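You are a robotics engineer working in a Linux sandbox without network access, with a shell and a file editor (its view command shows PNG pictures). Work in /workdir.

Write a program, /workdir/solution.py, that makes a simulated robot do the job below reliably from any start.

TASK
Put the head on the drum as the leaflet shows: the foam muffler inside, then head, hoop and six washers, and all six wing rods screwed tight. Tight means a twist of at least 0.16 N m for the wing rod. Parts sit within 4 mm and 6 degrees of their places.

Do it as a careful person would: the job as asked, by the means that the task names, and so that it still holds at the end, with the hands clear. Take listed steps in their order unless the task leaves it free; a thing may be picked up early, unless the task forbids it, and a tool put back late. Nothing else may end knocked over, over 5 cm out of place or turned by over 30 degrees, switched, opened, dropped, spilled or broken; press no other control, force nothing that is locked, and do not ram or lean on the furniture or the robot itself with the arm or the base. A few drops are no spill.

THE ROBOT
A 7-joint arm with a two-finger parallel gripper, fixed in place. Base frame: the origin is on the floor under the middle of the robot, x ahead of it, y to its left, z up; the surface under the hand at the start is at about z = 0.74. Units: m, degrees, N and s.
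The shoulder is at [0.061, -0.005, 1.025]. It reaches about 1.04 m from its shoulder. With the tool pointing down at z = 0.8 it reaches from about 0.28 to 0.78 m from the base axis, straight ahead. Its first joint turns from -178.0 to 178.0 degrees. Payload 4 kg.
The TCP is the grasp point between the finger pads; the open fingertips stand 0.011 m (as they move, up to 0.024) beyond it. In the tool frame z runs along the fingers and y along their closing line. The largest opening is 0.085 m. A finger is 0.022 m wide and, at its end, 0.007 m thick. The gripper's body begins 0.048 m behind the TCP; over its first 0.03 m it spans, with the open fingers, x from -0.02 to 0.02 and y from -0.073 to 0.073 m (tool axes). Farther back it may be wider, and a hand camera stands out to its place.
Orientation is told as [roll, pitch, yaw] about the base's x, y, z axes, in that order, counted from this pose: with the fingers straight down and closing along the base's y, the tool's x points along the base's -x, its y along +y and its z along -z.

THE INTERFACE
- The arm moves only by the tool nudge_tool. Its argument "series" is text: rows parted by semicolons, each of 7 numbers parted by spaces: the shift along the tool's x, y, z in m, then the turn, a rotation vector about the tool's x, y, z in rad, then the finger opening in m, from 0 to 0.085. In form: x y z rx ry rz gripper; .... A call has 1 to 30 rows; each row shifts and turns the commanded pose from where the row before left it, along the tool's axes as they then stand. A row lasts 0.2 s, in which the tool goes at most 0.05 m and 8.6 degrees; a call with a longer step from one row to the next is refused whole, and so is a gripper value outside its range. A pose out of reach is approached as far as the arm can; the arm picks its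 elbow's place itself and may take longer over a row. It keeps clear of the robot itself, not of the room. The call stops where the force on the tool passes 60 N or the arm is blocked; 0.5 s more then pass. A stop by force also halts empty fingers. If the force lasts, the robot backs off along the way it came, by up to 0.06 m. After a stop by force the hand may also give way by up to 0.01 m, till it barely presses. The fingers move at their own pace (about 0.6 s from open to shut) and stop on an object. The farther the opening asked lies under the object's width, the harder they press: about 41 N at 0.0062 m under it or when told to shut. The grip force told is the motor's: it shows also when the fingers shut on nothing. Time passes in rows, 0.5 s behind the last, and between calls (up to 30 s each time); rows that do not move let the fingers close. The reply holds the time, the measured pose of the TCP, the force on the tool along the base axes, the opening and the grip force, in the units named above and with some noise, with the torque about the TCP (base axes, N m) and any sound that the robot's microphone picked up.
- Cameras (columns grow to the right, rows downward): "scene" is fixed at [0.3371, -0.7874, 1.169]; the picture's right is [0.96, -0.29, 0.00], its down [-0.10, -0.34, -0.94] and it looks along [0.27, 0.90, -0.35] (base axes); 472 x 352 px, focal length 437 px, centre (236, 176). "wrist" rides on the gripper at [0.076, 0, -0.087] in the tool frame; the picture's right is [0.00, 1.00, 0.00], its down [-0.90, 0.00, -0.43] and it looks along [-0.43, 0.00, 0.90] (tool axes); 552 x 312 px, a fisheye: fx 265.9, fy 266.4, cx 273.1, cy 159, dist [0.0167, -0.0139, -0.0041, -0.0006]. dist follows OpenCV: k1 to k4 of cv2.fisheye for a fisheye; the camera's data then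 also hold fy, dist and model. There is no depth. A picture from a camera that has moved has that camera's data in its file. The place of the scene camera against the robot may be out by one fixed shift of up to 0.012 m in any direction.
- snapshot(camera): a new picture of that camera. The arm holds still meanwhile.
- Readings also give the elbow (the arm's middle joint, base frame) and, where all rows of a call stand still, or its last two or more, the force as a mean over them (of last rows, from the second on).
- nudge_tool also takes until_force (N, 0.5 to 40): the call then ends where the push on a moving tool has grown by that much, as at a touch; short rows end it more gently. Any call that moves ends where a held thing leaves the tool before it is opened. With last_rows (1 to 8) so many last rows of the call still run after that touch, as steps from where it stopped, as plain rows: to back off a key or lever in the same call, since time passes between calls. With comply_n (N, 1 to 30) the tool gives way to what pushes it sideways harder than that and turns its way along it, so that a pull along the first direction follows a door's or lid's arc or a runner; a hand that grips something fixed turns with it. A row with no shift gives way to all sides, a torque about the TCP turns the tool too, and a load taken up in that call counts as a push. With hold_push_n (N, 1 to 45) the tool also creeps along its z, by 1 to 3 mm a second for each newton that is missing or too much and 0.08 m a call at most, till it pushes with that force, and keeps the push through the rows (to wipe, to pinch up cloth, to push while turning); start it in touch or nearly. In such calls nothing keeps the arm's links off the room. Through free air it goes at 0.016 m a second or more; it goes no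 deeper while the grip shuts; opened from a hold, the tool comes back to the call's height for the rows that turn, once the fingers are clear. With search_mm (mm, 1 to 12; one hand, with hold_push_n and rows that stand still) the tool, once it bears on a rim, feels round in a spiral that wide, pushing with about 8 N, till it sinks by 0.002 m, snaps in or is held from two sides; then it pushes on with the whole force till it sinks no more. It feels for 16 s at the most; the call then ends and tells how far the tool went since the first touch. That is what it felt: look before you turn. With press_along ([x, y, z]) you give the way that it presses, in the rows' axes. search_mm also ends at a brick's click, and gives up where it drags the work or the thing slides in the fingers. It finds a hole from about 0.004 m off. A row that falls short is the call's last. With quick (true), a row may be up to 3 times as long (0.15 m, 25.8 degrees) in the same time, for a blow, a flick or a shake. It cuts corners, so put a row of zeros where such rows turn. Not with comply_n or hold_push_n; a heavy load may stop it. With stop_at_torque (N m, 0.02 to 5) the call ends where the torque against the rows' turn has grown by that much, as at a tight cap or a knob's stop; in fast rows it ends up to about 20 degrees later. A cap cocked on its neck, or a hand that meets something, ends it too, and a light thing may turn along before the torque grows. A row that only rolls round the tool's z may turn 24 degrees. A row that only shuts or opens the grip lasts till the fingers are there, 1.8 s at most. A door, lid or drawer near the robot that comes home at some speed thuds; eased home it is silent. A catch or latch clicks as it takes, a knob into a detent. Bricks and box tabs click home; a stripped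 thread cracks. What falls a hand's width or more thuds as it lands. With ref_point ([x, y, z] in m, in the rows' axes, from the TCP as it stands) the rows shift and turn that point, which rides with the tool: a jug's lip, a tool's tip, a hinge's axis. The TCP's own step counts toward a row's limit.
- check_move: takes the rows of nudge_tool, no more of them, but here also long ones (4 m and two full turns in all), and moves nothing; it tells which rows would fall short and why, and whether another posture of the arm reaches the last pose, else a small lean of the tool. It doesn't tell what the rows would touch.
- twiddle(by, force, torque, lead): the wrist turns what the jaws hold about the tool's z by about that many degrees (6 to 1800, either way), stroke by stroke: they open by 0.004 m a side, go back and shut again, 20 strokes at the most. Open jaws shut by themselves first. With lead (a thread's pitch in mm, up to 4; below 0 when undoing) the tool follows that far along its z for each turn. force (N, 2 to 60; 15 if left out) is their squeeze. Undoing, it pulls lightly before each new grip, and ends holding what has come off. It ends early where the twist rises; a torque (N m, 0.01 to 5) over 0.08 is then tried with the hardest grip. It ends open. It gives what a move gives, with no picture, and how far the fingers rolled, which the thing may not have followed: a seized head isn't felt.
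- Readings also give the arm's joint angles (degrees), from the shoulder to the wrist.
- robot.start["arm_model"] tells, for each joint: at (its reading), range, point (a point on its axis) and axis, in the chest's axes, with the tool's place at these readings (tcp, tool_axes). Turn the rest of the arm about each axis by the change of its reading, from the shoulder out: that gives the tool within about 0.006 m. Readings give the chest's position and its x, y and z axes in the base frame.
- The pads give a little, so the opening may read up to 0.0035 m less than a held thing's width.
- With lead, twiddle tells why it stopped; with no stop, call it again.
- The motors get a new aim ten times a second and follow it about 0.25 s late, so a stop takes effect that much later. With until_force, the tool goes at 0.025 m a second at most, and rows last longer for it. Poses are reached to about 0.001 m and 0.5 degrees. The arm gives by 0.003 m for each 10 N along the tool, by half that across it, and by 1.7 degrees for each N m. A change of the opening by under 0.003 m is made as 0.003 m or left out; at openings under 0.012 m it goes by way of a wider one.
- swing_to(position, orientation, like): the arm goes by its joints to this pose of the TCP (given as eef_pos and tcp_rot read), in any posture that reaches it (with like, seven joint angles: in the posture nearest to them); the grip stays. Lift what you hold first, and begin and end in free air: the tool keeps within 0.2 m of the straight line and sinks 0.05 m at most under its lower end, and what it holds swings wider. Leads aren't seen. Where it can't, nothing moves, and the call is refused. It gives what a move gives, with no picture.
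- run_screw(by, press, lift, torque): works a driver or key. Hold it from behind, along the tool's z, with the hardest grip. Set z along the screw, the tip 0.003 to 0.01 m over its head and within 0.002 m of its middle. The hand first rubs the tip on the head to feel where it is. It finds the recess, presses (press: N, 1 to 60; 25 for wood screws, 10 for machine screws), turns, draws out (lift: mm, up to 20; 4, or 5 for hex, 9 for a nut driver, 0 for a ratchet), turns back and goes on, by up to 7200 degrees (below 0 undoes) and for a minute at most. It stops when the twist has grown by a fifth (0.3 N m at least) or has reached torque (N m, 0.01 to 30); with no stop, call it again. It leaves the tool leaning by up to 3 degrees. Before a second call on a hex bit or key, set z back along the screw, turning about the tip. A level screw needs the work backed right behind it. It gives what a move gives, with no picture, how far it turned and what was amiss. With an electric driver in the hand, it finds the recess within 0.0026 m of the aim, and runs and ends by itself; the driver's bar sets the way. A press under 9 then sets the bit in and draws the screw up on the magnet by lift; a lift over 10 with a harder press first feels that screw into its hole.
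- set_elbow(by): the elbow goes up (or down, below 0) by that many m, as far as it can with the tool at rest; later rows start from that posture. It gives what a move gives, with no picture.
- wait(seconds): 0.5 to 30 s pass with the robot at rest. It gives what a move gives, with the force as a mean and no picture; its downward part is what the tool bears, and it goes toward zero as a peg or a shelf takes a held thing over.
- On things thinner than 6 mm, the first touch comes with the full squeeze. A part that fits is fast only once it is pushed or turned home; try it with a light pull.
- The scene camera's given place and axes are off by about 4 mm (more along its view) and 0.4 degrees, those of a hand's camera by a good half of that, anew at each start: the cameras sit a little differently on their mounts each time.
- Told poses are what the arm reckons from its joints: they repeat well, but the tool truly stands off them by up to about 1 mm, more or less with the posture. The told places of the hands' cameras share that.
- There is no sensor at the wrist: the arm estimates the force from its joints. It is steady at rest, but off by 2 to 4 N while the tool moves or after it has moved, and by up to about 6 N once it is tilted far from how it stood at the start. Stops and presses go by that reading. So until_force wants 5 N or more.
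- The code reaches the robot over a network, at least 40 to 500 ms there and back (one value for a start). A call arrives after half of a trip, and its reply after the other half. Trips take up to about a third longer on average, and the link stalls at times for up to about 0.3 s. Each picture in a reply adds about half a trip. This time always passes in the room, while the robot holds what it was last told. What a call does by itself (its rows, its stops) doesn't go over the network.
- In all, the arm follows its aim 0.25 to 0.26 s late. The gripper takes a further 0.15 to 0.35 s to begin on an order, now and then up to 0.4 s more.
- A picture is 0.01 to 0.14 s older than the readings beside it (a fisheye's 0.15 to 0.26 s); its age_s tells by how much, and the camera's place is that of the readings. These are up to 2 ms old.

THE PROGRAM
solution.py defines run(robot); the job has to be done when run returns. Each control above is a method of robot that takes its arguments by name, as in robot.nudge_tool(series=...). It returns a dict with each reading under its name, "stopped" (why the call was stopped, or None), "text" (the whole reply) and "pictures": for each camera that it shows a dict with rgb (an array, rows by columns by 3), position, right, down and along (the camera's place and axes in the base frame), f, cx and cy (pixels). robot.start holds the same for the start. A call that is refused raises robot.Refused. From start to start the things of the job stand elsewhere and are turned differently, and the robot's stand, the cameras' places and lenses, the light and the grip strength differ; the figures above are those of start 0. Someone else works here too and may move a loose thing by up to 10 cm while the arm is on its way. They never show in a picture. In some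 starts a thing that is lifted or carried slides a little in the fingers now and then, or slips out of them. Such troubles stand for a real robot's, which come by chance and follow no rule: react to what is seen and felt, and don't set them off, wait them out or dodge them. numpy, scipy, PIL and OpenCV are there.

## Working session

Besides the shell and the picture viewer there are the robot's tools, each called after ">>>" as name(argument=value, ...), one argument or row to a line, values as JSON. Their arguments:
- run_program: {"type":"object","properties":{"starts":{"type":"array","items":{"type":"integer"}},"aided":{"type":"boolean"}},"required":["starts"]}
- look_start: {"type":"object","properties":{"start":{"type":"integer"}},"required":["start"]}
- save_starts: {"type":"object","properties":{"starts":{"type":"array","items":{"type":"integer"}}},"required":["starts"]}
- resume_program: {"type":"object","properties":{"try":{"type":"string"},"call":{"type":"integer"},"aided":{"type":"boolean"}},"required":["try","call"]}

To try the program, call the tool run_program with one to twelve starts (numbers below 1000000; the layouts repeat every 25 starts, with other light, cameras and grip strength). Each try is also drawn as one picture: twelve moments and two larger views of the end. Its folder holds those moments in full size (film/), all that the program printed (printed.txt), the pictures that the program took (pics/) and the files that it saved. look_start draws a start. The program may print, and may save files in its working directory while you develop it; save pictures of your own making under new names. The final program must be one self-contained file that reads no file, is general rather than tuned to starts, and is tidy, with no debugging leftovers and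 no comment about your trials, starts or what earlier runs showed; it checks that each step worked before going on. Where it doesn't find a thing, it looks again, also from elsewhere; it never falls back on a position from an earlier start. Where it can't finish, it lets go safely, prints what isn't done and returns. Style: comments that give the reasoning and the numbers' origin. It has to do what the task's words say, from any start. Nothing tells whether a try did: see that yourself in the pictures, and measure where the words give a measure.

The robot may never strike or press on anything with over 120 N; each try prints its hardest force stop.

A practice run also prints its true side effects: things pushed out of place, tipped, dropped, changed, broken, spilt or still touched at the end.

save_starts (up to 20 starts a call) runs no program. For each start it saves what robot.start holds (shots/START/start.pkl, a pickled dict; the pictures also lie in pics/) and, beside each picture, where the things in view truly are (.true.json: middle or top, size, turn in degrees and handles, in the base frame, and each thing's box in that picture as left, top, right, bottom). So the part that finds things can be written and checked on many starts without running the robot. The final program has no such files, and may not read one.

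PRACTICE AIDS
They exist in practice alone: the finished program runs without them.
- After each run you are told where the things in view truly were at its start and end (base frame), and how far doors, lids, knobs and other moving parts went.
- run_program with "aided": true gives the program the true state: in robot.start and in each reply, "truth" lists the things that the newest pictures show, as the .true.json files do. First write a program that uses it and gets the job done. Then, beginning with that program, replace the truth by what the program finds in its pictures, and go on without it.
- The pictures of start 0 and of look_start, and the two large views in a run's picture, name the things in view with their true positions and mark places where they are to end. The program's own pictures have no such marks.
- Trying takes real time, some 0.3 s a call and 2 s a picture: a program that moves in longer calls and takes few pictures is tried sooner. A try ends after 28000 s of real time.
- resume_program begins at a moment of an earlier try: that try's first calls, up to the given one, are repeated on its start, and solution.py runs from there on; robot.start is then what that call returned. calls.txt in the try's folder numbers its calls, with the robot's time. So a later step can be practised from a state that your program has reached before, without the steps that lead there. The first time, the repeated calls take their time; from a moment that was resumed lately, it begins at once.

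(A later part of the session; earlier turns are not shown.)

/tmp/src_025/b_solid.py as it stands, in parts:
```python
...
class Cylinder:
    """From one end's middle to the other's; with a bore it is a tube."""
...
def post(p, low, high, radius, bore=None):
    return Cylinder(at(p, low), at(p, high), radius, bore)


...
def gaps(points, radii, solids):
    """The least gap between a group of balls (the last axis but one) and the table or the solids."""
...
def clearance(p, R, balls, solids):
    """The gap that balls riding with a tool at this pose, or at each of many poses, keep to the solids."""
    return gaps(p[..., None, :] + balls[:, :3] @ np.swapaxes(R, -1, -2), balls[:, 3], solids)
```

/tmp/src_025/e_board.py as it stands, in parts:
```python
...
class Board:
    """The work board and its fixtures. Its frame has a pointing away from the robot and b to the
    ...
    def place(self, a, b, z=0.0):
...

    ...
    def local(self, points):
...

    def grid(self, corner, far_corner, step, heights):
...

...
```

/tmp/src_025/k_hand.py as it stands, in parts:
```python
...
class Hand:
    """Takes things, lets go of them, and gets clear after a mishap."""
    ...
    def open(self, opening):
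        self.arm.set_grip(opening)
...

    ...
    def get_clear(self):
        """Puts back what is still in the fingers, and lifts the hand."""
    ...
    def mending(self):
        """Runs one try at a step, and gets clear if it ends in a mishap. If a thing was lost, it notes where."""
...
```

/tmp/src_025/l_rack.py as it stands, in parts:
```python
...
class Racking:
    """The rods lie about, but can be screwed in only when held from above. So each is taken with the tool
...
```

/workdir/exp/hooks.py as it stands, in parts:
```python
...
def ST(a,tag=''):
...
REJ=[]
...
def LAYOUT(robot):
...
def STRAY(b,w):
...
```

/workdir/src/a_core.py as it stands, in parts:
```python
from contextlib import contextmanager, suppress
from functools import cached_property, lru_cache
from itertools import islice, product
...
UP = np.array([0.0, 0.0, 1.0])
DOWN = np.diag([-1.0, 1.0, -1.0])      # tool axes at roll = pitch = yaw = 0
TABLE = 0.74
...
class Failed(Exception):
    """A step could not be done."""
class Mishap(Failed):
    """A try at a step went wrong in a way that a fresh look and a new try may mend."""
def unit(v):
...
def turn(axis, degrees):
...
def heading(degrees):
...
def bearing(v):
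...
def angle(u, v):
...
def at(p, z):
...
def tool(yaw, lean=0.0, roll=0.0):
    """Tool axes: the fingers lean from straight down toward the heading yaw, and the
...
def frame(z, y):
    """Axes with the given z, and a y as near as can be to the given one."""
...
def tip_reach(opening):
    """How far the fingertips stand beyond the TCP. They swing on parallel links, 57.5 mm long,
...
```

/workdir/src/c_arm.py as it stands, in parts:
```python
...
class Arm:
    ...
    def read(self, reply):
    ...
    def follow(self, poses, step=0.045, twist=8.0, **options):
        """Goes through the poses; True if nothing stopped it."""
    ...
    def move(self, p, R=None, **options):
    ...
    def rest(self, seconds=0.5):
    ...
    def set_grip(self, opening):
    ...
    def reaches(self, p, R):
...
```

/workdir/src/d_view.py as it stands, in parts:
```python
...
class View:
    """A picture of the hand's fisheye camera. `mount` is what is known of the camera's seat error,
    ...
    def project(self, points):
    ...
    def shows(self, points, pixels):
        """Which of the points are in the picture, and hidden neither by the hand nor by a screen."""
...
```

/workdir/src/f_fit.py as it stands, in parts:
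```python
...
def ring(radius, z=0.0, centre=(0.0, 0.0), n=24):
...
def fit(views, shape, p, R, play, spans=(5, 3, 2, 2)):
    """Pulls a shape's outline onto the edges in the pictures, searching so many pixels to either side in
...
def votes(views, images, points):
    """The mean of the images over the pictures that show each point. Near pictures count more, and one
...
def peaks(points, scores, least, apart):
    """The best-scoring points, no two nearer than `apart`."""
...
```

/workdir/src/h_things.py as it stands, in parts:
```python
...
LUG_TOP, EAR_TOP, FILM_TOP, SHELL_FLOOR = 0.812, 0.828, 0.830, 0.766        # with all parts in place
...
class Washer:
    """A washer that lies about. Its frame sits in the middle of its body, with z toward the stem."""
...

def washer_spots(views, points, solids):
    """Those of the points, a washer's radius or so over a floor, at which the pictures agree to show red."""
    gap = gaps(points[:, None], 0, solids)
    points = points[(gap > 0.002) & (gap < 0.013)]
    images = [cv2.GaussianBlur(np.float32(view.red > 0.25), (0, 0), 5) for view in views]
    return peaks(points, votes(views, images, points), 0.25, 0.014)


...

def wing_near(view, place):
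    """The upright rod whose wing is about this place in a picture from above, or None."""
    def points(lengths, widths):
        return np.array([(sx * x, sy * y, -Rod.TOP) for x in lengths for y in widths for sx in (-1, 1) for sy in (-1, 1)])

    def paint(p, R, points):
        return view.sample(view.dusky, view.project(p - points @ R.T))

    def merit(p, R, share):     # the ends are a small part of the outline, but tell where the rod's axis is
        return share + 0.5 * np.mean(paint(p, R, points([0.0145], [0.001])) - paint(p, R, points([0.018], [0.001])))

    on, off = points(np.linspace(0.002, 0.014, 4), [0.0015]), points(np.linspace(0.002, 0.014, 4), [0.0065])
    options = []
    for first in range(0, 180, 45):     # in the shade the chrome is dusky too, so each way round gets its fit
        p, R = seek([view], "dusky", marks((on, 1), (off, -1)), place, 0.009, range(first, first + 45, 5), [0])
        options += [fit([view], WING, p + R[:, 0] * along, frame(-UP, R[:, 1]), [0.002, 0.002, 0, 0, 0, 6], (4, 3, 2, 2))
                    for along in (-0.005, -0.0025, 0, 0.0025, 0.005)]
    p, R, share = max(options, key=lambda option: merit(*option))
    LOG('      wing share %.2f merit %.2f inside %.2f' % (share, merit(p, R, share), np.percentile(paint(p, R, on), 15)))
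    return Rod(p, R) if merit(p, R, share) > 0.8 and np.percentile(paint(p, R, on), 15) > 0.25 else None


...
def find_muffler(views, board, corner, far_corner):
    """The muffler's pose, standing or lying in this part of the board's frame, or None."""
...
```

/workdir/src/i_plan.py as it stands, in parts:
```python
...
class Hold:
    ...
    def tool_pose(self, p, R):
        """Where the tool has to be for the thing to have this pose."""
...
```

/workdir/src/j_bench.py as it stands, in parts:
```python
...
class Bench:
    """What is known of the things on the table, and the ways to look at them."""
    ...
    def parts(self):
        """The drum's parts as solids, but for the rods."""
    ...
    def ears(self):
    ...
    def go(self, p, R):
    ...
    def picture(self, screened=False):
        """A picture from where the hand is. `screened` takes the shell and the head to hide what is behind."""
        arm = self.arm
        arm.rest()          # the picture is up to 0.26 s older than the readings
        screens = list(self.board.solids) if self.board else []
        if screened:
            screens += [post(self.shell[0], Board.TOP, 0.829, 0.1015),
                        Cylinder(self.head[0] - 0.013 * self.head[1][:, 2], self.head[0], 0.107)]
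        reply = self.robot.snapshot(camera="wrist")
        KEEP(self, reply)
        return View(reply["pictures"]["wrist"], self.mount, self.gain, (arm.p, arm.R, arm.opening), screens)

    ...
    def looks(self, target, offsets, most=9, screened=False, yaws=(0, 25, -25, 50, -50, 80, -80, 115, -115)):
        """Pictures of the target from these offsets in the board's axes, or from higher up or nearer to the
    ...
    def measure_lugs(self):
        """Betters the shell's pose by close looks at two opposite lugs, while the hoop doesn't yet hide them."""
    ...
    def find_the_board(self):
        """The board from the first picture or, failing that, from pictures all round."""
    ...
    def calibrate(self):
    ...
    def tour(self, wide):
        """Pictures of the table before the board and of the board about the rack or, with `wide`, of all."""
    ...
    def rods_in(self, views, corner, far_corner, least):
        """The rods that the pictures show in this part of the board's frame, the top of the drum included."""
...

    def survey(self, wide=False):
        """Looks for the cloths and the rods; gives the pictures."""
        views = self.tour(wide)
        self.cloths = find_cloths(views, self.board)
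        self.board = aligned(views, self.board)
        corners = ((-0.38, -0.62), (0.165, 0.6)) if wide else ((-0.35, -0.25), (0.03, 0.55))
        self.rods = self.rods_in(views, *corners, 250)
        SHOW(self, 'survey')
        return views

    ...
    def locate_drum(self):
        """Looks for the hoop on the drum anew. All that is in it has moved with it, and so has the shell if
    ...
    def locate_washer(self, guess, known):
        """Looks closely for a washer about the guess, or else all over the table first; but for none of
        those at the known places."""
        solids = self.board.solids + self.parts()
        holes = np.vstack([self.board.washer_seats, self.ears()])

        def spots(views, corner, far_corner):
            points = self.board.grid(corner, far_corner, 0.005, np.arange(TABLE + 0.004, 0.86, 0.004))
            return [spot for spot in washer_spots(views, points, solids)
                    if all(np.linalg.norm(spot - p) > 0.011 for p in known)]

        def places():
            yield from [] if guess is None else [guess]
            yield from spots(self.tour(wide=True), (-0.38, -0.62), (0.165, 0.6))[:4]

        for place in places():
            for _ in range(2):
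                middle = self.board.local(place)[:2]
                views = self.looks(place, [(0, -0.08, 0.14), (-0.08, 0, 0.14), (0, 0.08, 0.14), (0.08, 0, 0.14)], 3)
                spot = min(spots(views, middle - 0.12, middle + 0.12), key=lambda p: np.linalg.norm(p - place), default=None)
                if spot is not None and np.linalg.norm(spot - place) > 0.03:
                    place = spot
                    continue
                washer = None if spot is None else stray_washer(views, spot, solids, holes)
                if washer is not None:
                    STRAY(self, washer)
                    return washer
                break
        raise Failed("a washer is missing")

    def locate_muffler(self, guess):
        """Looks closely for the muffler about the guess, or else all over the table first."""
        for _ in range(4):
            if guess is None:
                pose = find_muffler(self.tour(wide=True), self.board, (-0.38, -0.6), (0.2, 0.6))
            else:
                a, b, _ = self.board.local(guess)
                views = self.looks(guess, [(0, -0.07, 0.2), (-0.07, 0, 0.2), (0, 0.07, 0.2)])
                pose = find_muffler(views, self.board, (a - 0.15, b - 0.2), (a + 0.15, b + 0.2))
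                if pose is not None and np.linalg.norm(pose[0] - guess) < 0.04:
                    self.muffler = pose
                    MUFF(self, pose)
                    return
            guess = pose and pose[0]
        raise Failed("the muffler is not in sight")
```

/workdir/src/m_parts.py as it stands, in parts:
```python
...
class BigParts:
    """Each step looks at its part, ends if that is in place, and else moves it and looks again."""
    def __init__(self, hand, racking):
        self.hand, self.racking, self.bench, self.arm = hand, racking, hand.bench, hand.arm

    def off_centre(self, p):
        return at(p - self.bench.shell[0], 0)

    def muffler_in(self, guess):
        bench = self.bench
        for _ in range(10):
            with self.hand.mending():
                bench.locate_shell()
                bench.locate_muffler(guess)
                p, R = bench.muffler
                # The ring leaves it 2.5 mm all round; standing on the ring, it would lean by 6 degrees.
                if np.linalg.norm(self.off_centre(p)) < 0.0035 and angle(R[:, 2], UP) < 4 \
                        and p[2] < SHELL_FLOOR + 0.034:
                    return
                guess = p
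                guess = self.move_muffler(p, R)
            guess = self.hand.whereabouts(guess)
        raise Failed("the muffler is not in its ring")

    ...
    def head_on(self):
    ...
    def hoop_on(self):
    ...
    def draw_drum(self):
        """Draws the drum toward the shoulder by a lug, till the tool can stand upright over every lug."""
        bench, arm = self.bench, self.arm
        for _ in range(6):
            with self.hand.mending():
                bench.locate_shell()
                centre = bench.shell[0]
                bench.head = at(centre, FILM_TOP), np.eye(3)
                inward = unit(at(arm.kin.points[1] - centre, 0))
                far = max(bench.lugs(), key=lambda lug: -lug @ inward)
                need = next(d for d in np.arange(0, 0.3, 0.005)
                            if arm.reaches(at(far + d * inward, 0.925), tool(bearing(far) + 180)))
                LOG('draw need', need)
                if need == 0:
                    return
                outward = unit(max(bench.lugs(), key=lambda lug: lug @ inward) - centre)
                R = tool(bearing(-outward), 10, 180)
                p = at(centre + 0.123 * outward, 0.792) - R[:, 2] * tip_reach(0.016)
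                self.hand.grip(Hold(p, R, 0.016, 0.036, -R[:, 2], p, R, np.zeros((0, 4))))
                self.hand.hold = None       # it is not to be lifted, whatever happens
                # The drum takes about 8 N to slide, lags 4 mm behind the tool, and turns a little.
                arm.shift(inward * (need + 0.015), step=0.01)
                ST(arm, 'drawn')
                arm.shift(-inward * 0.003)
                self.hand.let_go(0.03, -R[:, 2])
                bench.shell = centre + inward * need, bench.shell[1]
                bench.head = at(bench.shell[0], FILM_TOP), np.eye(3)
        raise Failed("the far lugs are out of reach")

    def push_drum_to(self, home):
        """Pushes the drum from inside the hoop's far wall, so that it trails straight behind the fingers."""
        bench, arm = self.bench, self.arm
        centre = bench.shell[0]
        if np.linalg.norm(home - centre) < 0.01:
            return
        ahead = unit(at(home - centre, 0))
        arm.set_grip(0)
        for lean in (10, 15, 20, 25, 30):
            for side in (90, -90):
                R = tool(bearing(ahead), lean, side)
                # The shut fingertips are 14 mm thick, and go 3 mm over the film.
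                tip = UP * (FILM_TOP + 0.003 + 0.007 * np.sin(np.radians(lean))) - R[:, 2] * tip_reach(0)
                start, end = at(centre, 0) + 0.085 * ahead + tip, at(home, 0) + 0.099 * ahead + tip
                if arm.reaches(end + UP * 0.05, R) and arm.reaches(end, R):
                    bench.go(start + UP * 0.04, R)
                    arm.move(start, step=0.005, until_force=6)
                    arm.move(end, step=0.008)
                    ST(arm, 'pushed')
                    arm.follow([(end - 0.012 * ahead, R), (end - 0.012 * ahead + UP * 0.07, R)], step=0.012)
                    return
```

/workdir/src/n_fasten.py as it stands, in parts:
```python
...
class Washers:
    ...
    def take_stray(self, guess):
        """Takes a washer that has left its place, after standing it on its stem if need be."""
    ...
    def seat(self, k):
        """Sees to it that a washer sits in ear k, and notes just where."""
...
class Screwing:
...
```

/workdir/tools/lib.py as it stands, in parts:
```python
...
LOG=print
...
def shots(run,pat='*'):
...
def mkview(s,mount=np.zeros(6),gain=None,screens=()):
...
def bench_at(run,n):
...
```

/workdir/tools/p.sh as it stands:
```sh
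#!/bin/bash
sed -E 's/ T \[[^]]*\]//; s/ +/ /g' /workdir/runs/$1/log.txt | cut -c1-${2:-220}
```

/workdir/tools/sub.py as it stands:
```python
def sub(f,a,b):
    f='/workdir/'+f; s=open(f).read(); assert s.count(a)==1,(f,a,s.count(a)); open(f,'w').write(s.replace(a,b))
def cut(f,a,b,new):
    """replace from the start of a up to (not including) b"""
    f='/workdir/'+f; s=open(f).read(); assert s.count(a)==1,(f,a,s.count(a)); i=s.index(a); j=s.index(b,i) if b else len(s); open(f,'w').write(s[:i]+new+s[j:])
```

View /workdir/view/a.png

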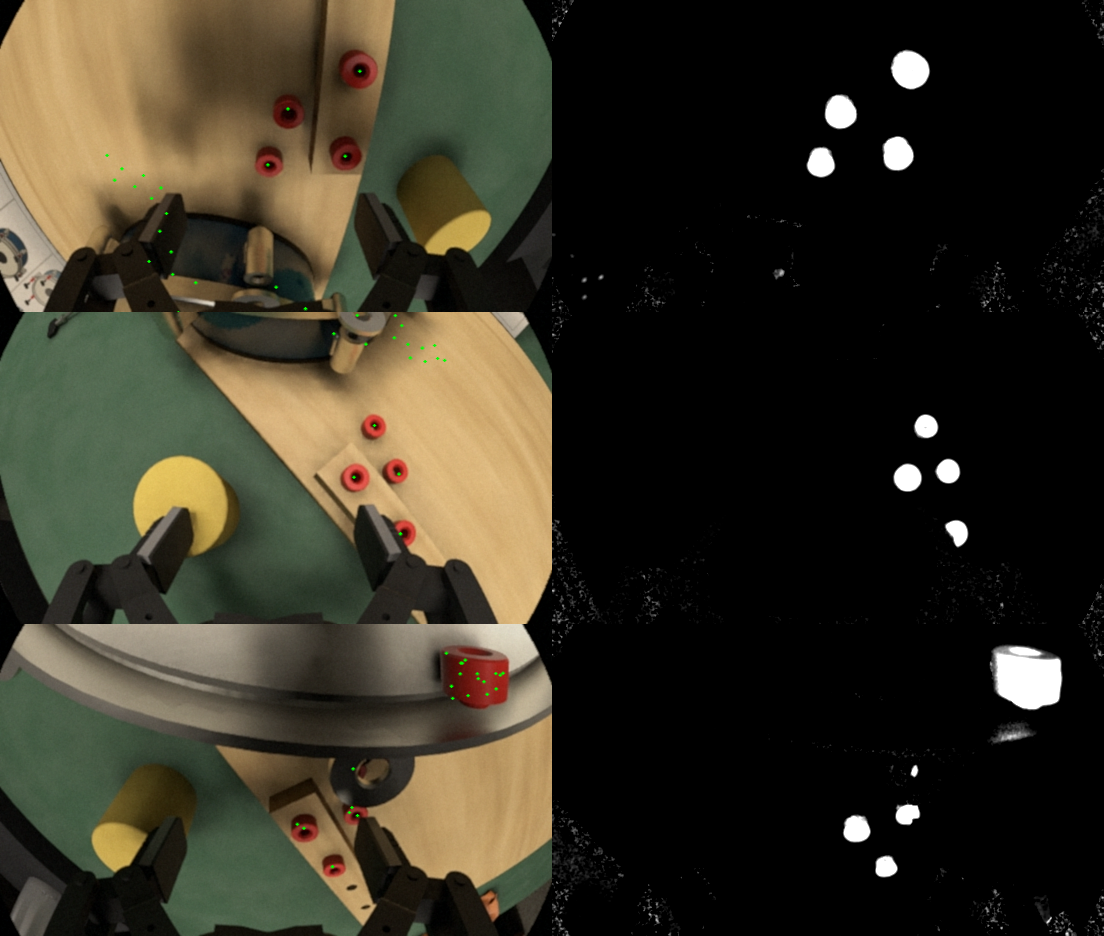

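```bash
cd /workdir && cat > /tmp/e5.py <<'E'
exec(open('/workdir/tools/sub.py').read())
cut('src/h_things.py','def washer_spots(','def wing_near(','''def find_washers(views, points, solids, holes):
    """The washers among these points. One that stands has the same outline either way up; it is upside down
    if there is no room for the stem under it."""
    gap = gaps(points[:, None], 0, solids)
    points = points[(gap > 0.002) & (gap < 0.013)]
    images = [cv2.GaussianBlur(np.float32(view.red > 0.25), (0, 0), 5) for view in views]
    for spot in peaks(points, votes(views, images, points), 0.25, 0.014)[:25]:
        near = sorted([view for view in views if view.shows(spot, view.project(spot))],
                      key=lambda view: np.linalg.norm(view.origin - spot))[:3]
        p, R, share = max((fit(near, Washer.SHAPE, spot, frame(axis, [0.6, 0.7, 0.1]), [0.003] * 3 + [15] * 3,
                               (8, 5, 3, 2, 2)) for axis in [-UP, *ring(1, n=12)]), key=lambda option: option[2])
        gap = clearance(p, R, Washer.BALLS, solids)
        LOG('      stray', p, R[:, 2].round(2), 'share %.2f gap %.4f' % (share, gap), len(near))
        if R[2, 2] < -0.95 and gap < -0.0015 and np.linalg.norm((holes - p)[:, :2], axis=1).min() > 0.003:
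            R = R @ DOWN
        if len(near) > 1 and share > 0.55 and abs(gap) < 0.0045:
            yield Washer(p, R)


''')
cut('src/j_bench.py','        solids = self.board.solids + self.parts()\n        holes','    def locate_muffler','''        for _ in range(4):
            if guess is None:
                views, corners = self.tour(wide=True), ((-0.38, -0.62), (0.165, 0.6))
            else:
                views = self.looks(guess, [(0, -0.08, 0.15), (-0.08, 0, 0.15), (0, 0.08, 0.15), (0.08, 0, 0.15)], 3, True)
                corners = self.board.local(guess)[:2] + [[-0.12], [0.12]]
            points = self.board.grid(*corners, 0.005, np.arange(TABLE + 0.004, 0.86, 0.004))
            washers = find_washers(views, points, self.board.solids + self.parts(),
                                   np.vstack([self.board.washer_seats, self.ears()]))
            washer = min([washer for washer in washers if all(np.linalg.norm(washer.p - p) > 0.008 for p in known)],
                         key=lambda washer: 0 if guess is None else np.linalg.norm(washer.p - guess), default=None)
            if washer is not None and guess is not None and np.linalg.norm(washer.p - guess) < 0.03:
                STRAY(self, washer)
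                return washer
            guess = washer and washer.p
        raise Failed("a washer is missing")

''')
E
python3 /tmp/e5.py; cat > /tmp/w5.py <<'E'
exec(open('/workdir/tools/lib.py').read())
import time
run='024_start128'; S=shots(run); n=len(S); print(n)
b,s=bench_at(run,n)
scr=b.board.solids+[post(b.shell[0], Board.TOP, 0.829, 0.1015),Cylinder(b.head[0] - 0.013 * b.head[1][:, 2], b.head[0], 0.107)]
views=[mkview(x,b.mount,b.gain,scr) for x in S[104:]]
t=time.process_time()
ws=list(find_washers(views,b.board.grid((-0.38, -0.62), (0.165, 0.6),0.005,np.arange(TABLE + 0.004, 0.86, 0.004)),b.board.solids+b.parts(),np.vstack([b.board.washer_seats,b.ears()])))
print(len(views),len(ws),time.process_time()-t, {tuple(t['centre']) for x in S[104:] for t in x['truth'] if 'washer' in t['name']})
t=time.process_time(); REJ.clear(); rods=b.rods_in(views,(-0.38, -0.62), (0.165, 0.6),250); print(time.process_time()-t)
print({tuple(t['centre']) for x in S[104:] for t in x['truth'] if 'rod' in t['name']})
for r in rods: print('   ',r.p+r.axis*.0255,round(angle(r.axis,-UP)),round(r.merit),round(r.share,2))
E
python3 /tmp/w5.py | cut -c1-200
```

```text
128
      stray [0.632  0.1706 0.837 ] [ 0.01 -0.02 -1.  ] share 0.69 gap -0.0005 3
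      stray [0.5909 0.0634 0.8391] [-0.29 -0.96  0.04] share 0.84 gap 0.0010 3
      stray [ 0.516  -0.0613  0.7742] [-0.95  0.02 -0.31] share 0.89 gap -0.0045 3
      stray [ 0.5546 -0.0007  0.7606] [ 0.01 -0.02 -1.  ] share 0.87 gap -0.0010 3
      stray [ 0.5152 -0.016   0.7741] [-0.02 -0.03 -1.  ] share 0.90 gap -0.0035 3
      stray [ 0.5449 -0.0321  0.7617] [-0.01  0.03 -1.  ] share 0.86 gap 0.0002 3
24 6 5.208698808 {(0.515, -0.016, 0.773), (0.591, 0.062, 0.838), (0.545, -0.032, 0.76), (0.516, -0.061, 0.773), (0.632, 0.171, 0.836), (0.555, 0.0, 0.76)}
19.660812929
{(0.412, 0.339, 0.747), (0.343, 0.028, 0.747), (0.628, 0.12, 0.837), (0.689, -0.027, 0.761), (0.477, 0.586, 0.747), (0.628, 0.153, 0.843)}
    [0.6301 0.151  0.8395] 98 327 0.45
    [0.4778 0.5874 0.7477] 95 355 0.49
    [ 0.689  -0.0282  0.7604] 97 307 0.74
    [0.4128 0.3383 0.7472] 98 366 0.66
    [0.3423 0.0262 0.7493] 91 255 0.51
```

```bash
cd /workdir && cat > /tmp/e6.py <<'E'
exec(open('/workdir/tools/sub.py').read())
cut('src/m_parts.py','    def push_drum_to(self, home):',None,'''    def drum_back(self):
        bench = self.bench
        for _ in range(4):
            bench.locate_drum()
            if np.linalg.norm(self.off_centre(self.home)) < 0.015:
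                return
            self.push_drum_to(self.home)
        raise Failed("the drum is not back in its place")

    def push_drum_to(self, place):
        """Pushes the drum from inside the hoop's far wall, so that it trails straight behind the fingers."""
        bench, arm = self.bench, self.arm
        ahead = unit(self.off_centre(place))
        arm.set_grip(0)
        for lean, side in product((10, 15, 20, 25, 30), (90, -90)):
            R = tool(bearing(ahead), lean, side)
            # The shut fingertips are 14 mm thick, and go 3 mm over the film.
            tip = UP * (FILM_TOP + 0.003 + 0.007 * np.sin(np.radians(lean))) - R[:, 2] * tip_reach(0)
            start, end = at(bench.shell[0], 0) + 0.085 * ahead + tip, at(place, 0) + 0.099 * ahead + tip
            if arm.reaches(end + UP * 0.05, R) and arm.reaches(end, R):
                bench.go(start + UP * 0.04, R)
                arm.move(start, step=0.005, until_force=6)
                arm.move(end, step=0.008)
                ST(arm, 'pushed')
                arm.follow([(end - 0.012 * ahead, R), (end - 0.012 * ahead + UP * 0.07, R)], step=0.012)
                return
''')
sub('src/m_parts.py','''        self.hand, self.racking, self.bench, self.arm = hand, racking, hand.bench, hand.arm
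''','''        self.hand, self.racking, self.bench, self.arm = hand, racking, hand.bench, hand.arm
        self.home = None        # where the drum stood before it was drawn nearer
''')
sub('src/m_parts.py','''                centre = bench.shell[0]
                bench.head = at(centre, FILM_TOP), np.eye(3)
''','''                centre = bench.shell[0]
                self.home = centre if self.home is None else self.home
                bench.head = at(centre, FILM_TOP), np.eye(3)
''')
sub('src/m_parts.py','''    def muffler_in(self, guess):
        bench = self.bench
''','''    def muffler_in(self):
        bench = self.bench
        guess = bench.muffler and bench.muffler[0]
''')
sub('src/j_bench.py','''    def survey(self, wide=False):
        """Looks for the cloths and the rods; gives the pictures."""''','''    def first_look(self):
        self.find_the_board()
        self.calibrate()
        self.muffler = find_muffler(self.survey(), self.board, (-0.36, -0.4), (0.0, 0.4))

    def survey(self, wide=False):
        """Looks for the cloths and the rods; gives the pictures."""''')
sub('src/j_bench.py','''        arm = self.arm
        views = [View(self.robot.start["pictures"]["wrist"], self.mount, self.gain, (arm.p, arm.R, arm.opening))]
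''','''        views = [self.picture()]
''')
open('/workdir/src/o_run.py','w').write('''

# ---------------------------------------------------------------------------- the job

def run(robot):
    bench = Bench(robot)
    hand = Hand(bench)
    racking, washers = Racking(hand), Washers(hand)
    parts, screwing = BigParts(hand, racking), Screwing(hand, racking, washers)
    crosswise = (3, 0, 2, 5, 1, 4)      # opposite rods in turn draw the hoop down evenly
    steps = [("finding the parts", bench.first_look),
             ("the muffler", parts.muffler_in),
             ("the head", parts.head_on),
             ("standing the rods in their rack", racking.rack_all),
             ("drawing the drum within reach", parts.draw_drum),
             ("measuring the lugs", bench.measure_lugs),
             ("the hoop", parts.hoop_on),
             *[(f"washer {k + 1}", partial(washers.seat, k)) for k in range(6)],
             *[(f"starting rod {k + 1}", partial(screwing.start, k)) for k in crosswise],
             *[(f"tightening rod {k + 1}", partial(screwing.tighten, k)) for k in crosswise],
             ("pushing the drum back", parts.drum_back)]
    try:
        while steps:
            STEP(bench, steps[0][0])
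            hand.persist(steps[0][1])
            steps.pop(0)
        print("The head is on the drum, and all six rods are tight.")
        STEP(bench, 'DONE')
    except Exception as trouble:        # whatever the cause, nothing is to be left hanging in the fingers
        TRACE(bench)
        print(f"Stopped because {trouble}. Not done: {', '.join(name for name, _ in steps)}.")
        with suppress(Failed, robot.Refused):
            hand.get_clear()
''')
sub('src/a_core.py','import cached_property, lru_cache','import cached_property, lru_cache, partial')
s=open('/workdir/src/k_hand.py').read().rstrip('\n')
open('/workdir/src/k_hand.py','w').write(s+'''

    def persist(self, step):
        """Runs a step, and begins it anew after a mishap that it doesn't mend by itself."""
        for _ in range(3):
            with self.mending():
                return step()
        raise Failed("the arm is hindered again and again")
''')
E
python3 /tmp/e6.py; cat >> exp/hooks.py <<'E'
def STEP(b,n): LOG('=====',n,'t',b.arm.reply['clock'],'cpu %.0f'%_t.process_time())
def TRACE(b):
    import traceback; LOG(traceback.format_exc()); STEP(b,'FAILED')
E
echo > exp/full.py
cat > exp/k2.py <<'E'
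def run(robot):
    LIMIT[0]=1700
    b=Bench(robot); hand=Hand(b); racking=Racking(hand); big=BigParts(hand,racking); arm=b.arm; washers=Washers(hand); screwing=Screwing(hand,racking,washers)
    step=lambda n: STEP(b,n)
    try:
        layout=LAYOUT(robot); LOG('layout',layout); rng=np.random.default_rng(layout)
        b.first_look()
        step('head'); big.head_on()
        step('draw'); big.draw_drum(); b.measure_lugs()
        step('hoop'); big.hoop_on()
        put_in=washers.put_in
        for k,mode in enumerate(rng.permutation(['ear','film','tilt','flip','board'])[:3]):
            def spoil(ear,R):
                washers.put_in=put_in; LOG('SPOIL',mode)
                R=hand.hold.tool_pose(ear,R)[1]; out=unit(at(ear-b.hoop[0],0))
                if mode=='ear': b.go(at(ear+.0035*heading(rng.uniform(0,360)),.864),R)
                elif mode=='film': b.go(at(b.hoop[0]+.07*out,.9),turn(R[:,1],50)@R)
                elif mode=='board': b.go(b.board.place(-.09,-.17,.83),tool(180,45))
                elif mode=='tilt': b.go(at(ear,.87),turn(R[:,1],25)@R)
                else: b.go(b.board.place(-.24,-.2,.84),tool(bearing(b.board.place(-.24,-.2))+30,70,180))
                arm.set_grip(.03); arm.rest(1.5); raise Mishap('spoilt')
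            washers.put_in=spoil; washers.seats=[k]
            take_next=washers.take_next
            def nxt():
                if washers.put_in==put_in and washers.lost_at is not None:
                    known=washers.seats; washers.seats=list(range(k+1,6)); washers.take_stray(washers.lost_at)
                else: take_next()
            washers.take_next=nxt
            step('washer %s'%mode)
            try: washers.seat([3,0,2][k])
            except Failed as e: LOG('FAIL',e); hand.get_clear()
            washers.take_next=take_next; washers.lost_at=None
        step('DONE')
    except Exception: TRACE(b)
E
tools/mk.sh k2; cat tools/lint.py | head -30; python3 tools/lint.py
```

```text
import ast,sys,builtins,symtable,re
f=sys.argv[1] if len(sys.argv)>1 else '/workdir/solution.py'
src=open(f).read(); tree=ast.parse(src); top=symtable.symtable(src,f,'exec')
G={s.get_name() for s in top.get_symbols() if s.is_assigned() or s.is_imported() or s.is_namespace()}|set(dir(builtins))
used=set()
def walk(t):
    for s in t.get_symbols():
        if s.is_referenced() and (s.is_global() or t is top):
            used.add(s.get_name())
            if s.get_name() not in G: print('undefined',s.get_name(),'in',t.get_name())
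    for c in t.get_children(): walk(c)
walk(top)
print('unused globals',sorted(G-used-set(dir(builtins))))
attrs={}
for c in [n for n in ast.walk(tree) if isinstance(n,ast.ClassDef)]:
    a=attrs[c.name]=set()
    for n in ast.walk(c):
        if isinstance(n,ast.FunctionDef): a.add(n.name)
        if isinstance(n,ast.Attribute) and isinstance(n.ctx,ast.Store) and getattr(n.value,'id','')=='self': a.add(n.attr)
    for n in c.body:
        if isinstance(n,ast.Assign): a|={x.id for t in n.targets for x in ast.walk(t) if isinstance(x,ast.Name)}
    for n in ast.walk(c):
        if isinstance(n,ast.Attribute) and getattr(n.value,'id','')=='self' and n.attr not in a: print('self.',n.attr,c.name,n.lineno)
kinds=dict(bench='Bench',arm='Arm',hand='Hand',hold='Hold',view='View',board='Board',rod='Rod',racking='Racking',kin='Kinematics',Rod='Rod',Board='Board',washer='Washer',Washer='Washer')
seen=set()
for n in ast.walk(tree):
    if isinstance(n,ast.Attribute):
        seen.add(n.attr) if isinstance(n.ctx,ast.Load) else 0
        o=getattr(n.value,'id',None) or getattr(n.value,'attr',None)
        if o in kinds and kinds[o] in attrs and n.attr not in attrs[kinds[o]]: print(o,'.',n.attr,n.lineno)
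unused globals ['run']
unused attrs [('Arm', 'direct'), ('Arm', 'pose'), ('Face', 'covered')]
```

>>> run_program(
  starts=[155,156,162,173],
  aided=true,
)

```text
start 155: the program ran to its end; ended at 695 s after 370 calls; force stops 0; side effects: none; picture: runs/027_start155/film.png
truly, at the start (base frame, m): drum head middle [0.226, 0.806, 0.794], turned -45.0 degrees; foam muffler middle [0.409, 0.4, 0.784], turned -135.0 degrees; sleeve washer middle [0.446, 0.354, 0.773], turned -45.0 degrees; drum hoop middle [0.646, 0.391, 0.769], turned -45.0 degrees; sleeve washer middle [0.478, 0.323, 0.773], turned -45.0 degrees; sleeve washer middle [0.542, 0.259, 0.773], turned -45.0 degrees; sleeve washer middle [0.51, 0.291, 0.773], turned -45.0 degrees; sleeve washer middle [0.573, 0.227, 0.773], turned -45.0 degrees; sleeve washer middle [0.605, 0.195, 0.773], turned -45.0 degrees; wing rod middle [0.118, 0.655, 0.789], turned -58.0 degrees; wing rod middle [0.037, 0.701, 0.751], turned -23.0 degrees; wing rod middle [0.071, 0.622, 0.747], turned 70.0 degrees; wing rod middle [0.183, 0.534, 0.747], turned -74.0 degrees; wing rod middle [0.017, 0.803, 0.757], turned 25.0 degrees; wing rod middle [0.194, 0.656, 0.761], turned -148.0 degrees; drum work board middle [0.419, 0.582, 0.769], turned -45.0 degrees
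truly, at the end (base frame, m): drum head middle [0.352, 0.485, 0.824], turned -27.0 degrees; foam muffler middle [0.355, 0.342, 0.768], turned 134.0 degrees; sleeve washer middle [0.277, 0.391, 0.831], turned 33.0 degrees; drum hoop middle [0.353, 0.485, 0.829], turned -39.0 degrees; sleeve washer middle [0.542, 0.259, 0.773], turned -45.0 degrees; sleeve washer middle [0.233, 0.504, 0.831], turned -167.0 degrees; sleeve washer middle [0.573, 0.227, 0.773], turned -45.0 degrees; sleeve washer middle [0.605, 0.195, 0.773], turned -45.0 degrees; wing rod middle [0.118, 0.655, 0.789], turned -58.0 degrees; wing rod middle [0.012, 0.73, 0.747], turned 15.0 degrees; wing rod middle [0.071, 0.622, 0.747], turned 70.0 degrees; wing rod middle [0.183, 0.534, 0.747], turned -74.0 degrees; wing rod middle [0.017, 0.803, 0.757], turned 25.0 degrees; wing rod middle [0.194, 0.656, 0.761], turned -148.0 degrees; drum shell middle [0.353, 0.484, 0.791], turned -40.0 degrees; drum work board middle [0.419, 0.582, 0.769], turned -45.0 degrees

start 156: the program ran to its end; ended at 675 s after 365 calls; force stops 0; side effects: none; picture: runs/027_start156/film.png
truly, at the start (base frame, m): drum head middle [0.806, -0.226, 0.794], turned -135.0 degrees; foam muffler middle [0.534, -0.172, 0.77], turned 3.0 degrees; sleeve washer middle [0.354, -0.446, 0.773], turned -135.0 degrees; drum hoop middle [0.391, -0.646, 0.769], turned -135.0 degrees; sleeve washer middle [0.322, -0.478, 0.773], turned -135.0 degrees; sleeve washer middle [0.259, -0.542, 0.773], turned -135.0 degrees; sleeve washer middle [0.291, -0.51, 0.773], turned -135.0 degrees; sleeve washer middle [0.227, -0.573, 0.773], turned -135.0 degrees; sleeve washer middle [0.195, -0.605, 0.773],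 turned -135.0 degrees; wing rod middle [0.594, -0.083, 0.747], turned 108.0 degrees; wing rod middle [0.71, 0.017, 0.747], turned -68.0 degrees; wing rod middle [0.735, -0.066, 0.79], turned -45.0 degrees; wing rod middle [0.602, -0.199, 0.79], turned -45.0 degrees; wing rod middle [0.661, -0.071, 0.747], turned -87.0 degrees; drum work board middle [0.582, -0.419, 0.769], turned -135.0 degrees; drum shell middle [0.607, -0.444, 0.791], turned -135.0 degrees
truly, at the end (base frame, m): drum head middle [0.498, -0.355, 0.824], turned -157.0 degrees; foam muffler middle [0.534, -0.172, 0.77], turned 3.0 degrees; sleeve washer middle [0.412, -0.271, 0.831], turned -71.0 degrees; drum hoop middle [0.498, -0.356, 0.829], turned -74.0 degrees; sleeve washer middle [0.259, -0.542, 0.773], turned -135.0 degrees; sleeve washer middle [0.53, -0.238, 0.833], turned -138.0 degrees; sleeve washer middle [0.227, -0.573, 0.773], turned -135.0 degrees; sleeve washer middle [0.195, -0.605, 0.773], turned -135.0 degrees; wing rod middle [0.594, -0.083, 0.747], turned 108.0 degrees; wing rod middle [0.71, 0.017, 0.747], turned -68.0 degrees; wing rod middle [0.735, -0.066, 0.79], turned -45.0 degrees; wing rod middle [0.602, -0.199, 0.79], turned -45.0 degrees; wing rod middle [0.661, -0.071, 0.747], turned -87.0 degrees; wing rod middle [0.591, -0.15, 0.747], turned 104.0 degrees; drum shell middle [0.498, -0.355, 0.791], turned -134.0 degrees; drum work board middle [0.582, -0.419, 0.769], turned -135.0 degrees

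start 162: the program ran to its end; ended at 972 s after 556 calls; force stops 0; side effects: none; picture: runs/027_start162/film.png
truly, at the start (base frame, m): drum head middle [0.68, 0.16, 0.794], turned -90.0 degrees; foam muffler middle [0.432, -0.23, 0.77], turned -162.0 degrees; sleeve washer middle [0.516, -0.315, 0.773], turned -90.0 degrees; drum hoop middle [0.683, -0.43, 0.769], turned -90.0 degrees; sleeve washer middle [0.516, -0.36, 0.773], turned -90.0 degrees; sleeve washer middle [0.516, -0.45, 0.773], turned -90.0 degrees; sleeve washer middle [0.516, -0.405, 0.773], turned -90.0 degrees; sleeve washer middle [0.516, -0.495, 0.773], turned -90.0 degrees; sleeve washer middle [0.516, -0.54, 0.773], turned -90.0 degrees; wing rod middle [0.399, 0.254, 0.747], turned 82.0 degrees; wing rod middle [0.405, 0.136, 0.747], turned 61.0 degrees; wing rod middle [0.472, 0.28, 0.747], turned -173.0 degrees; wing rod middle [0.567, 0.013, 0.761], turned -27.0 degrees; wing rod middle [0.458, 0.148, 0.747], turned -29.0 degrees; wing rod middle [0.516, 0.082, 0.79], turned 0.0 degrees; drum shell middle [0.693, -0.135, 0.791], turned -90.0 degrees
truly, at the end (base frame, m): drum head middle [0.614, -0.127, 0.824], turned -131.0 degrees; foam muffler middle [0.432, -0.23, 0.77], turned -162.0 degrees; sleeve washer middle [0.493, -0.118, 0.831], turned 83.0 degrees; drum hoop middle [0.614, -0.126, 0.829], turned -94.0 degrees; sleeve washer middle [0.758, -0.139, 0.76], turned -119.0 degrees; sleeve washer middle [0.516, -0.45, 0.773], turned -90.0 degrees; sleeve washer middle [0.561, -0.017, 0.831], turned 174.0 degrees; sleeve washer middle [0.516, -0.495, 0.773], turned -90.0 degrees; sleeve washer middle [0.516, -0.54, 0.773], turned -90.0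 degrees; wing rod middle [0.399, 0.254, 0.747], turned 82.0 degrees; wing rod middle [0.405, 0.136, 0.747], turned 61.0 degrees; wing rod middle [0.472, 0.28, 0.747], turned -173.0 degrees; wing rod middle [0.567, 0.013, 0.761], turned -27.0 degrees; wing rod middle [0.458, 0.148, 0.747], turned -29.0 degrees; wing rod middle [0.516, 0.082, 0.79], turned 0.0 degrees; drum shell middle [0.614, -0.127, 0.791], turned -94.0 degrees

start 173: the program ran to its end; ended at 1138 s after 716 calls; force stops 0; side effects: none; picture: runs/027_start173/film.png
truly, at the start (base frame, m): drum head middle [0.68, 0.46, 0.794], turned -90.0 degrees; foam muffler middle [0.439, 0.036, 0.77], turned 14.0 degrees; sleeve washer middle [0.516, -0.015, 0.773], turned -90.0 degrees; drum hoop middle [0.683, -0.13, 0.769], turned -90.0 degrees; sleeve washer middle [0.516, -0.06, 0.773], turned -90.0 degrees; sleeve washer middle [0.516, -0.15, 0.773], turned -90.0 degrees; sleeve washer middle [0.516, -0.105, 0.773], turned -90.0 degrees; sleeve washer middle [0.516, -0.195, 0.773], turned -90.0 degrees; sleeve washer middle [0.516, -0.24, 0.773], turned -90.0 degrees; wing rod middle [0.449, 0.487, 0.747], turned -108.0 degrees; wing rod middle [0.438, 0.552, 0.747], turned -100.0 degrees; wing rod middle [0.457, 0.597, 0.747], turned -106.0 degrees; wing rod middle [0.53, 0.306, 0.761], turned 117.0 degrees; wing rod middle [0.414, 0.452, 0.747], turned 78.0 degrees; wing rod middle [0.516, 0.382, 0.79], turned 0.0 degrees
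truly, at the end (base frame, m): drum head middle [0.609, 0.156, 0.824], turned -101.0 degrees; foam muffler middle [0.439, 0.036, 0.77], turned 14.0 degrees; sleeve washer middle [0.488, 0.146, 0.831], turned -12.0 degrees; drum hoop middle [0.608, 0.157, 0.829], turned -85.0 degrees; sleeve washer middle [0.516, -0.15, 0.773], turned -90.0 degrees; sleeve washer middle [0.538, 0.256, 0.831], turned 89.0 degrees; sleeve washer middle [0.516, -0.195, 0.773], turned -90.0 degrees; sleeve washer middle [0.516, -0.24, 0.773], turned -90.0 degrees; wing rod middle [0.449, 0.487, 0.747], turned -108.0 degrees; wing rod middle [0.438, 0.552, 0.747], turned -100.0 degrees; wing rod middle [0.457, 0.597, 0.747], turned -106.0 degrees; wing rod middle [0.53, 0.306, 0.761], turned 117.0 degrees; wing rod middle [0.414, 0.452, 0.747], turned 78.0 degrees; wing rod middle [0.516, 0.382, 0.79], turned 0.0 degrees; drum shell middle [0.61, 0.156, 0.791], turned -84.0 degrees; drum work board middle [0.658, 0.165, 0.769], turned -90.0 degrees
```

```bash
cd /workdir; for s in 155 156 162 173; do echo "#### $s"; tools/p.sh 027_start$s 150 | grep -E "=====|MISHAP|SPOIL|PLAN w|SWING|NOWAY|REFUSED|FAIL|Fail|Error|stray shot|  ?ear " | grep -v "^ *File" | sed -n '/===== washer/,$p'; done
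```

```text
#### 155
===== washer board t 304.7 cpu 18
 ear 3 shot 33 bare 0.80 true ear-model [-0.2 -0.5] False
SPOIL board
MISHAP a place is out of reach t 333.0
 ear 3 shot 35 bare 0.72 true ear-model [-0.2 -0.4] False
 ear 3 shot 37 washer-ear [ 0.2 -1.5] 1.00 true ear-model [-0.2 -0.3] ('true washer', array([-0.7, 0.1, 1.5]), 1)
===== washer flip t 393.7 cpu 19
 ear 0 shot 38 bare 0.74 true ear-model [-2. -0.3] False
SPOIL flip
MISHAP a place is out of reach t 417.7
 ear 0 shot 40 bare 0.80 true ear-model [-2. -0.4] False
 ear 0 shot 43 washer-ear [0.3 0.7] 1.00 true ear-model [-1. -0.9] ('true washer', array([-1.1, 0.1, -0.5]), 1)
===== washer film t 481.5 cpu 21
 ear 2 shot 44 bare 0.70 true ear-model [0.3 0.9] False
SPOIL film
MISHAP spoilt t 520.2
 ear 2 shot 46 bare 0.78 true ear-model [-0.2 0.4] False
 stray shot 52 [-0.1344 -0.0027 0.8392] tilt 90 ('true', array([-0.8, -1.1, -1.2]), 90)
PLAN washer True 0.016 lean 45 [0.1861 0.4351 0.757 ]
 stray shot 55 [-0.2694 0.0604 0.7469] tilt 5 ('true', array([-0.2, -0.9, 0.6]), 0)
 ear 2 shot 56 washer-ear [-2.2 1.2] 1.00 true ear-model [ 0.1 -0.4] ('true washer', array([-0.4, -0.3, -1.5]), 0)
===== DONE t 694.3 cpu 31
#### 156
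===== washer tilt t 281.8 cpu 22
 ear 3 shot 33 bare 0.78 true ear-model [-0.1 -0.4] False
SPOIL tilt
MISHAP spoilt t 314.4
 ear 3 shot 35 washer-ear [-4.5 3.6] 1.00 true ear-model [ 3.3 -3.6] ('true washer', array([0.4, 0.3, 1.5]), 180)
 ear 3 shot 36 washer-ear [-3.9 3.5] 1.00 true ear-model [ 2.7 -3.5] ('true washer', array([-0.3, 0.4, 1.5]), 180)
 ear 3 shot 39 washer-ear [-4.2 3.9] 1.00 true ear-model [ 3.4 -3.7] ('true washer', array([0.5, 0.3, 1.5]), 180)
 stray shot 42 [-0.2302 -0.016 0.833 ] tilt 174 ('true', array([-0.1, 0.5, -0.5]), 180)
PLAN washer False 0.016 lean 63 [ 0.4338 -0.1858 0.754 ]
 stray shot 45 [-0.2608 0.0824 0.7479] tilt 90 ('true', array([0.3, 0.8, 0.1]), 90)
PLAN washer True 0.016 lean 31 [ 0.2923 -0.3271 0.757 ]
 stray shot 48 [-0.2689 -0.1409 0.7479] tilt 2 ('true', array([ 0.6, 0.6, -0.4]), 0)
 ear 3 shot 49 washer-ear [-0.1 -0.6] 1.00 true ear-model [-0.7 0.8] ('true washer', array([ 0.3, 0.7, -1.5]), 0)
===== washer board t 545.4 cpu 57
 ear 0 shot 50 bare 0.71 true ear-model [-0.3 1.6] False
SPOIL board
MISHAP a place is out of reach t 568.9
 ear 0 shot 52 bare 0.66 true ear-model [0.2 1.7] False
 ear 0 shot 55 washer-ear [ 0.4 -0.5] 1.00 true ear-model [0.2 1.1] ('true washer', array([ 0.1, 0.1, -1.5]), 0)
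===== washer ear t 627.7 cpu 58
 ear 2 shot 56 bare 0.69 true ear-model [-1.4 -0.8] False
SPOIL ear
MISHAP spoilt t 665.0
 ear 2 shot 58 washer-ear [0.9 0.7] 1.00 true ear-model [-1.9 -0.6] ('true washer', array([0.8, 0. , 0.5]), 22)
===== DONE t 674.4 cpu 59
#### 162
===== washer film t 273.0 cpu 16
 ear 3 shot 35 bare 0.67 true ear-model [-0.5 -0.1] False
SPOIL film
MISHAP spoilt t 301.2
 ear 3 shot 37 bare 0.74 true ear-model [-0.1 -0.2] False
 stray shot 43 [-0.0634 0.0186 0.836 ] tilt 177 ('true', array([-0.9, -0.2, -1.5]), 180)
PLAN washer False 0.016 lean 57 [ 0.3883 -0.1147 0.754 ]
 stray shot 46 [-0.2609 0.032 0.7483] tilt 28 ('true', array([-0.8, -0. , 0. ]), 34)
PLAN washer True 0.016 lean 13 [ 0.3883 -0.1147 0.748 ]
 stray shot 49 [-0.2689 0.0188 0.7477] tilt 5 ('true', array([-0.4, -0.3, -0.2]), 0)
 ear 3 shot 50 washer-ear [ 0.1 -0.5] 1.00 true ear-model [-0.7 0.1] ('true washer', array([ 0. , -0.4, -1.5]), 0)
===== washer tilt t 491.6 cpu 34
 ear 0 shot 51 bare 0.76 true ear-model [-1.8 0.4] False
SPOIL tilt
MISHAP spoilt t 522.1
 ear 0 shot 53 bare 0.76 true ear-model [-1.5 0.5] False
 stray shot 56 [ 0.1003 -0.0042 0.7591] tilt 179 ('true', array([-0.6, -0.4, -0.6]), 180)
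FAIL a washer can't be got at
===== washer flip t 561.3 cpu 41
 ear 2 shot 57 bare 0.62 true ear-model [-0.7 0.2] False
SPOIL flip
MISHAP spoilt t 594.1
 ear 2 shot 59 bare 0.65 true ear-model [-0.9 -0.2] False
 stray shot 65 [-0.1866 -0.295 0.745 ] tilt 179 ('true', array([-1. , -0.4, -0.5]), 180)
PLAN washer False 0.016 lean 60 [ 0.3886 -0.3947 0.754 ]
 stray shot 68 [-0.2784 -0.2464 0.748 ] tilt 88 ('true', array([-1.1, 2.6, 0.1]), 90)
PLAN washer True 0.016 lean 44 [ 0.3885 -0.3547 0.754 ]
 stray shot 71 [-0.2697 -0.2183 0.7453] tilt 178 ('true', array([-0.8, 0.1, -0.8]), 180)
PLAN washer False 0.016 lean 61 [ 0.3885 -0.3147 0.754 ]
 stray shot 74 [-0.2751 -0.1735 0.7459] tilt 178 ('true', array([-1.4, 0.2, -1.4]), 180)
PLAN washer False 0.016 lean 61 [ 0.3886 -0.3947 0.751 ]
 stray shot 77 [-0.2702 -0.2598 0.7483] tilt 91 ('true', array([-0.9, -0.3, -0.3]), 90)
PLAN washer True 0.016 lean 46 [ 0.3886 -0.3947 0.754 ]
MISHAP a washer doesn't stay on its stem t 893.8
 ear 2 shot 78 bare 0.63 true ear-model [-0.9 -0.3] False
 stray shot 84 [-0.2693 -0.2611 0.7476] tilt 3 ('true', array([-0.4, -0.3, -0.1]), 0)
 ear 2 shot 85 washer-ear [1. 0.6] 1.00 true ear-model [-0.8 -0.9] ('true washer', array([-0.7, -0.6, -1.5]), 0)
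===== DONE t 971.0 cpu 72
#### 173
===== washer tilt t 247.0 cpu 17
 ear 3 shot 33 bare 0.67 true ear-model [1.2 0.8] False
SPOIL tilt
MISHAP spoilt t 273.6
 ear 3 shot 35 washer-ear [-7.6 -1.7] 1.00 true ear-model [8. 2.] ('true washer', array([ 0.6, -0.4, 1.5]), 180)
 ear 3 shot 36 washer-ear [-6.6 -1.8] 1.00 true ear-model [7. 2.1] ('true washer', array([-0.5, -0.4, 1.5]), 180)
 ear 3 shot 39 washer-ear [-7.6 -2.5] 1.00 true ear-model [7.8 2.3] ('true washer', array([ 0.3, -0.2, 1.5]), 180)
 stray shot 42 [-0.1755 -0.022 0.8326] tilt 176 ('true', array([-0.3, -0.5, -0.1]), 180)
PLAN washer False 0.016 lean 57 [0.3879 0.2254 0.754 ]
MISHAP the fingers missed a thing t 365.7
 ear 3 shot 43 washer-ear [-7.7 -2.3] 1.00 true ear-model [7.9 2.1] ('true washer', array([ 0.4, -0.3, 1.5]), 180)
 ear 3 shot 44 washer-ear [-6.7 -2.2] 1.00 true ear-model [7. 2.] ('true washer', array([-0.5, -0.5, 1.5]), 180)
 ear 3 shot 47 washer-ear [-7.7 -2.6] 1.00 true ear-model [7.7 2.4] ('true washer', array([ 0.3, -0.1, 1.5]), 180)
 stray shot 50 [-0.1758 -0.022 0.8333] tilt 177 ('true', array([-0.1, -0.5, -0.8]), 180)
PLAN washer False 0.016 lean 57 [0.3878 0.1854 0.751 ]
 stray shot 53 [-0.2731 0.0151 0.7483] tilt 90 ('true', array([ 0.1, -0.4, -0.3]), 90)
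PLAN washer True 0.016 lean 15 [0.3879 0.2254 0.757 ]
 REFUSED [ 59. 3. 36. 121. -10. 42. -158.] [ 84. 68. 0. 120. -105. -73. -8.]
 SWING [ 59. 3. 36. 121. -10. 42. -158.] -> [ 122. 52. 56. 127. 52. 45. -143.] 6s goal [ 125. 87. 55. 121. 16. 26. -132.]
 stray shot 56 [-0.2704 0.0615 0.7473] tilt 2 ('true', array([0.5, 0.1, 0.2]), 0)
 ear 3 shot 57 washer-ear [-0.1 0. ] 1.00 true ear-model [ 0.1 -0.3] ('true washer', array([ 0.7, -0.7, -1.5]), 0)
===== washer ear t 581.4 cpu 82
 ear 0 shot 58 bare 0.74 true ear-model [-0.2 0.1] False
SPOIL ear
MISHAP spoilt t 609.8
 ear 0 shot 60 washer-ear [-0.3 -0.7] 0.00 true ear-model [ 0.4 -0.3] ('true washer', array([1.9, 1.1, 0.5]), 25)
 ear 0 shot 61 washer-ear [ 0.1 -0.5] 0.00 true ear-model [ 0. -0.5] ('true washer', array([1.5, 0.9, 0.5]), 25)
 ear 0 shot 64 washer-ear [ 0.3 -0.5] 0.00 true ear-model [ 0.1 -0.4] ('true washer', array([1.5, 1. , 0.5]), 25)
 stray shot 67 [0.0733 0.0018 0.8348] tilt 13 ('true', array([ 0.6, 0.7, -0.3]), 25)
 ear 0 shot 68 washer-ear [-1.5 -1.3] 1.00 true ear-model [0.8 0.3] ('true washer', array([ 0.2, -0.2, -1.5]), 0)
===== washer film t 714.2 cpu 86
 ear 2 shot 69 bare 0.67 true ear-model [ 1.4 -0.4] False
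SPOIL film
MISHAP spoilt t 746.9
 ear 2 shot 71 bare 0.64 true ear-model [ 1. -1.] False
 stray shot 77 [-0.072 0.0208 0.838 ] tilt 94 ('true', array([ 0.8, -0.5, -1.1]), 34)
PLAN washer True 0.016 lean 49 [0.3878 0.1854 0.754 ]
 stray shot 80 [-0.2769 0.0073 0.7481] tilt 14 ('true', array([0.9, 0.9, 0.4]), 34)
MISHAP a washer didn't go into its ear t 917.3
 ear 2 shot 81 bare 0.59 true ear-model [ 1.2 -0.7] False
 stray shot 111 [-0.2737 0.0103 0.7474] tilt 3 ('true', array([0.9, 0.2, 0.1]), 0)
 ear 2 shot 112 washer-ear [-2.2 0.7] 1.00 true ear-model [ 0.6 -0.4] ('true washer', array([-0. , -0.5, -1.5]), 0)
===== DONE t 1137.2 cpu 108
```

```bash
cd /workdir && python3 - <<'E'
exec(open('/workdir/tools/sub.py').read())
sub('src/h_things.py','''for axis in [-UP, *ring(1, n=12)]), key''','''for axis in resting), key''')
sub('src/h_things.py','''    for spot in peaks(points, votes(views, images, points), 0.25, 0.014)[:25]:''','''    resting = [-UP, *ring(0.56, -0.83, n=6), *ring(1, n=12)]       # on its stem, on stem and rim, on its side
    for spot in peaks(points, votes(views, images, points), 0.25, 0.014)[:25]:''')
E
tools/mk.sh full; python3 tools/lint.py; rm -rf /tmp/src_028; cp -r src /tmp/src_028
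```

```text
unused globals ['LAYOUT', 'run']
unused attrs [('Arm', 'pose'), ('Arm', 'direct'), ('Face', 'covered')]
```

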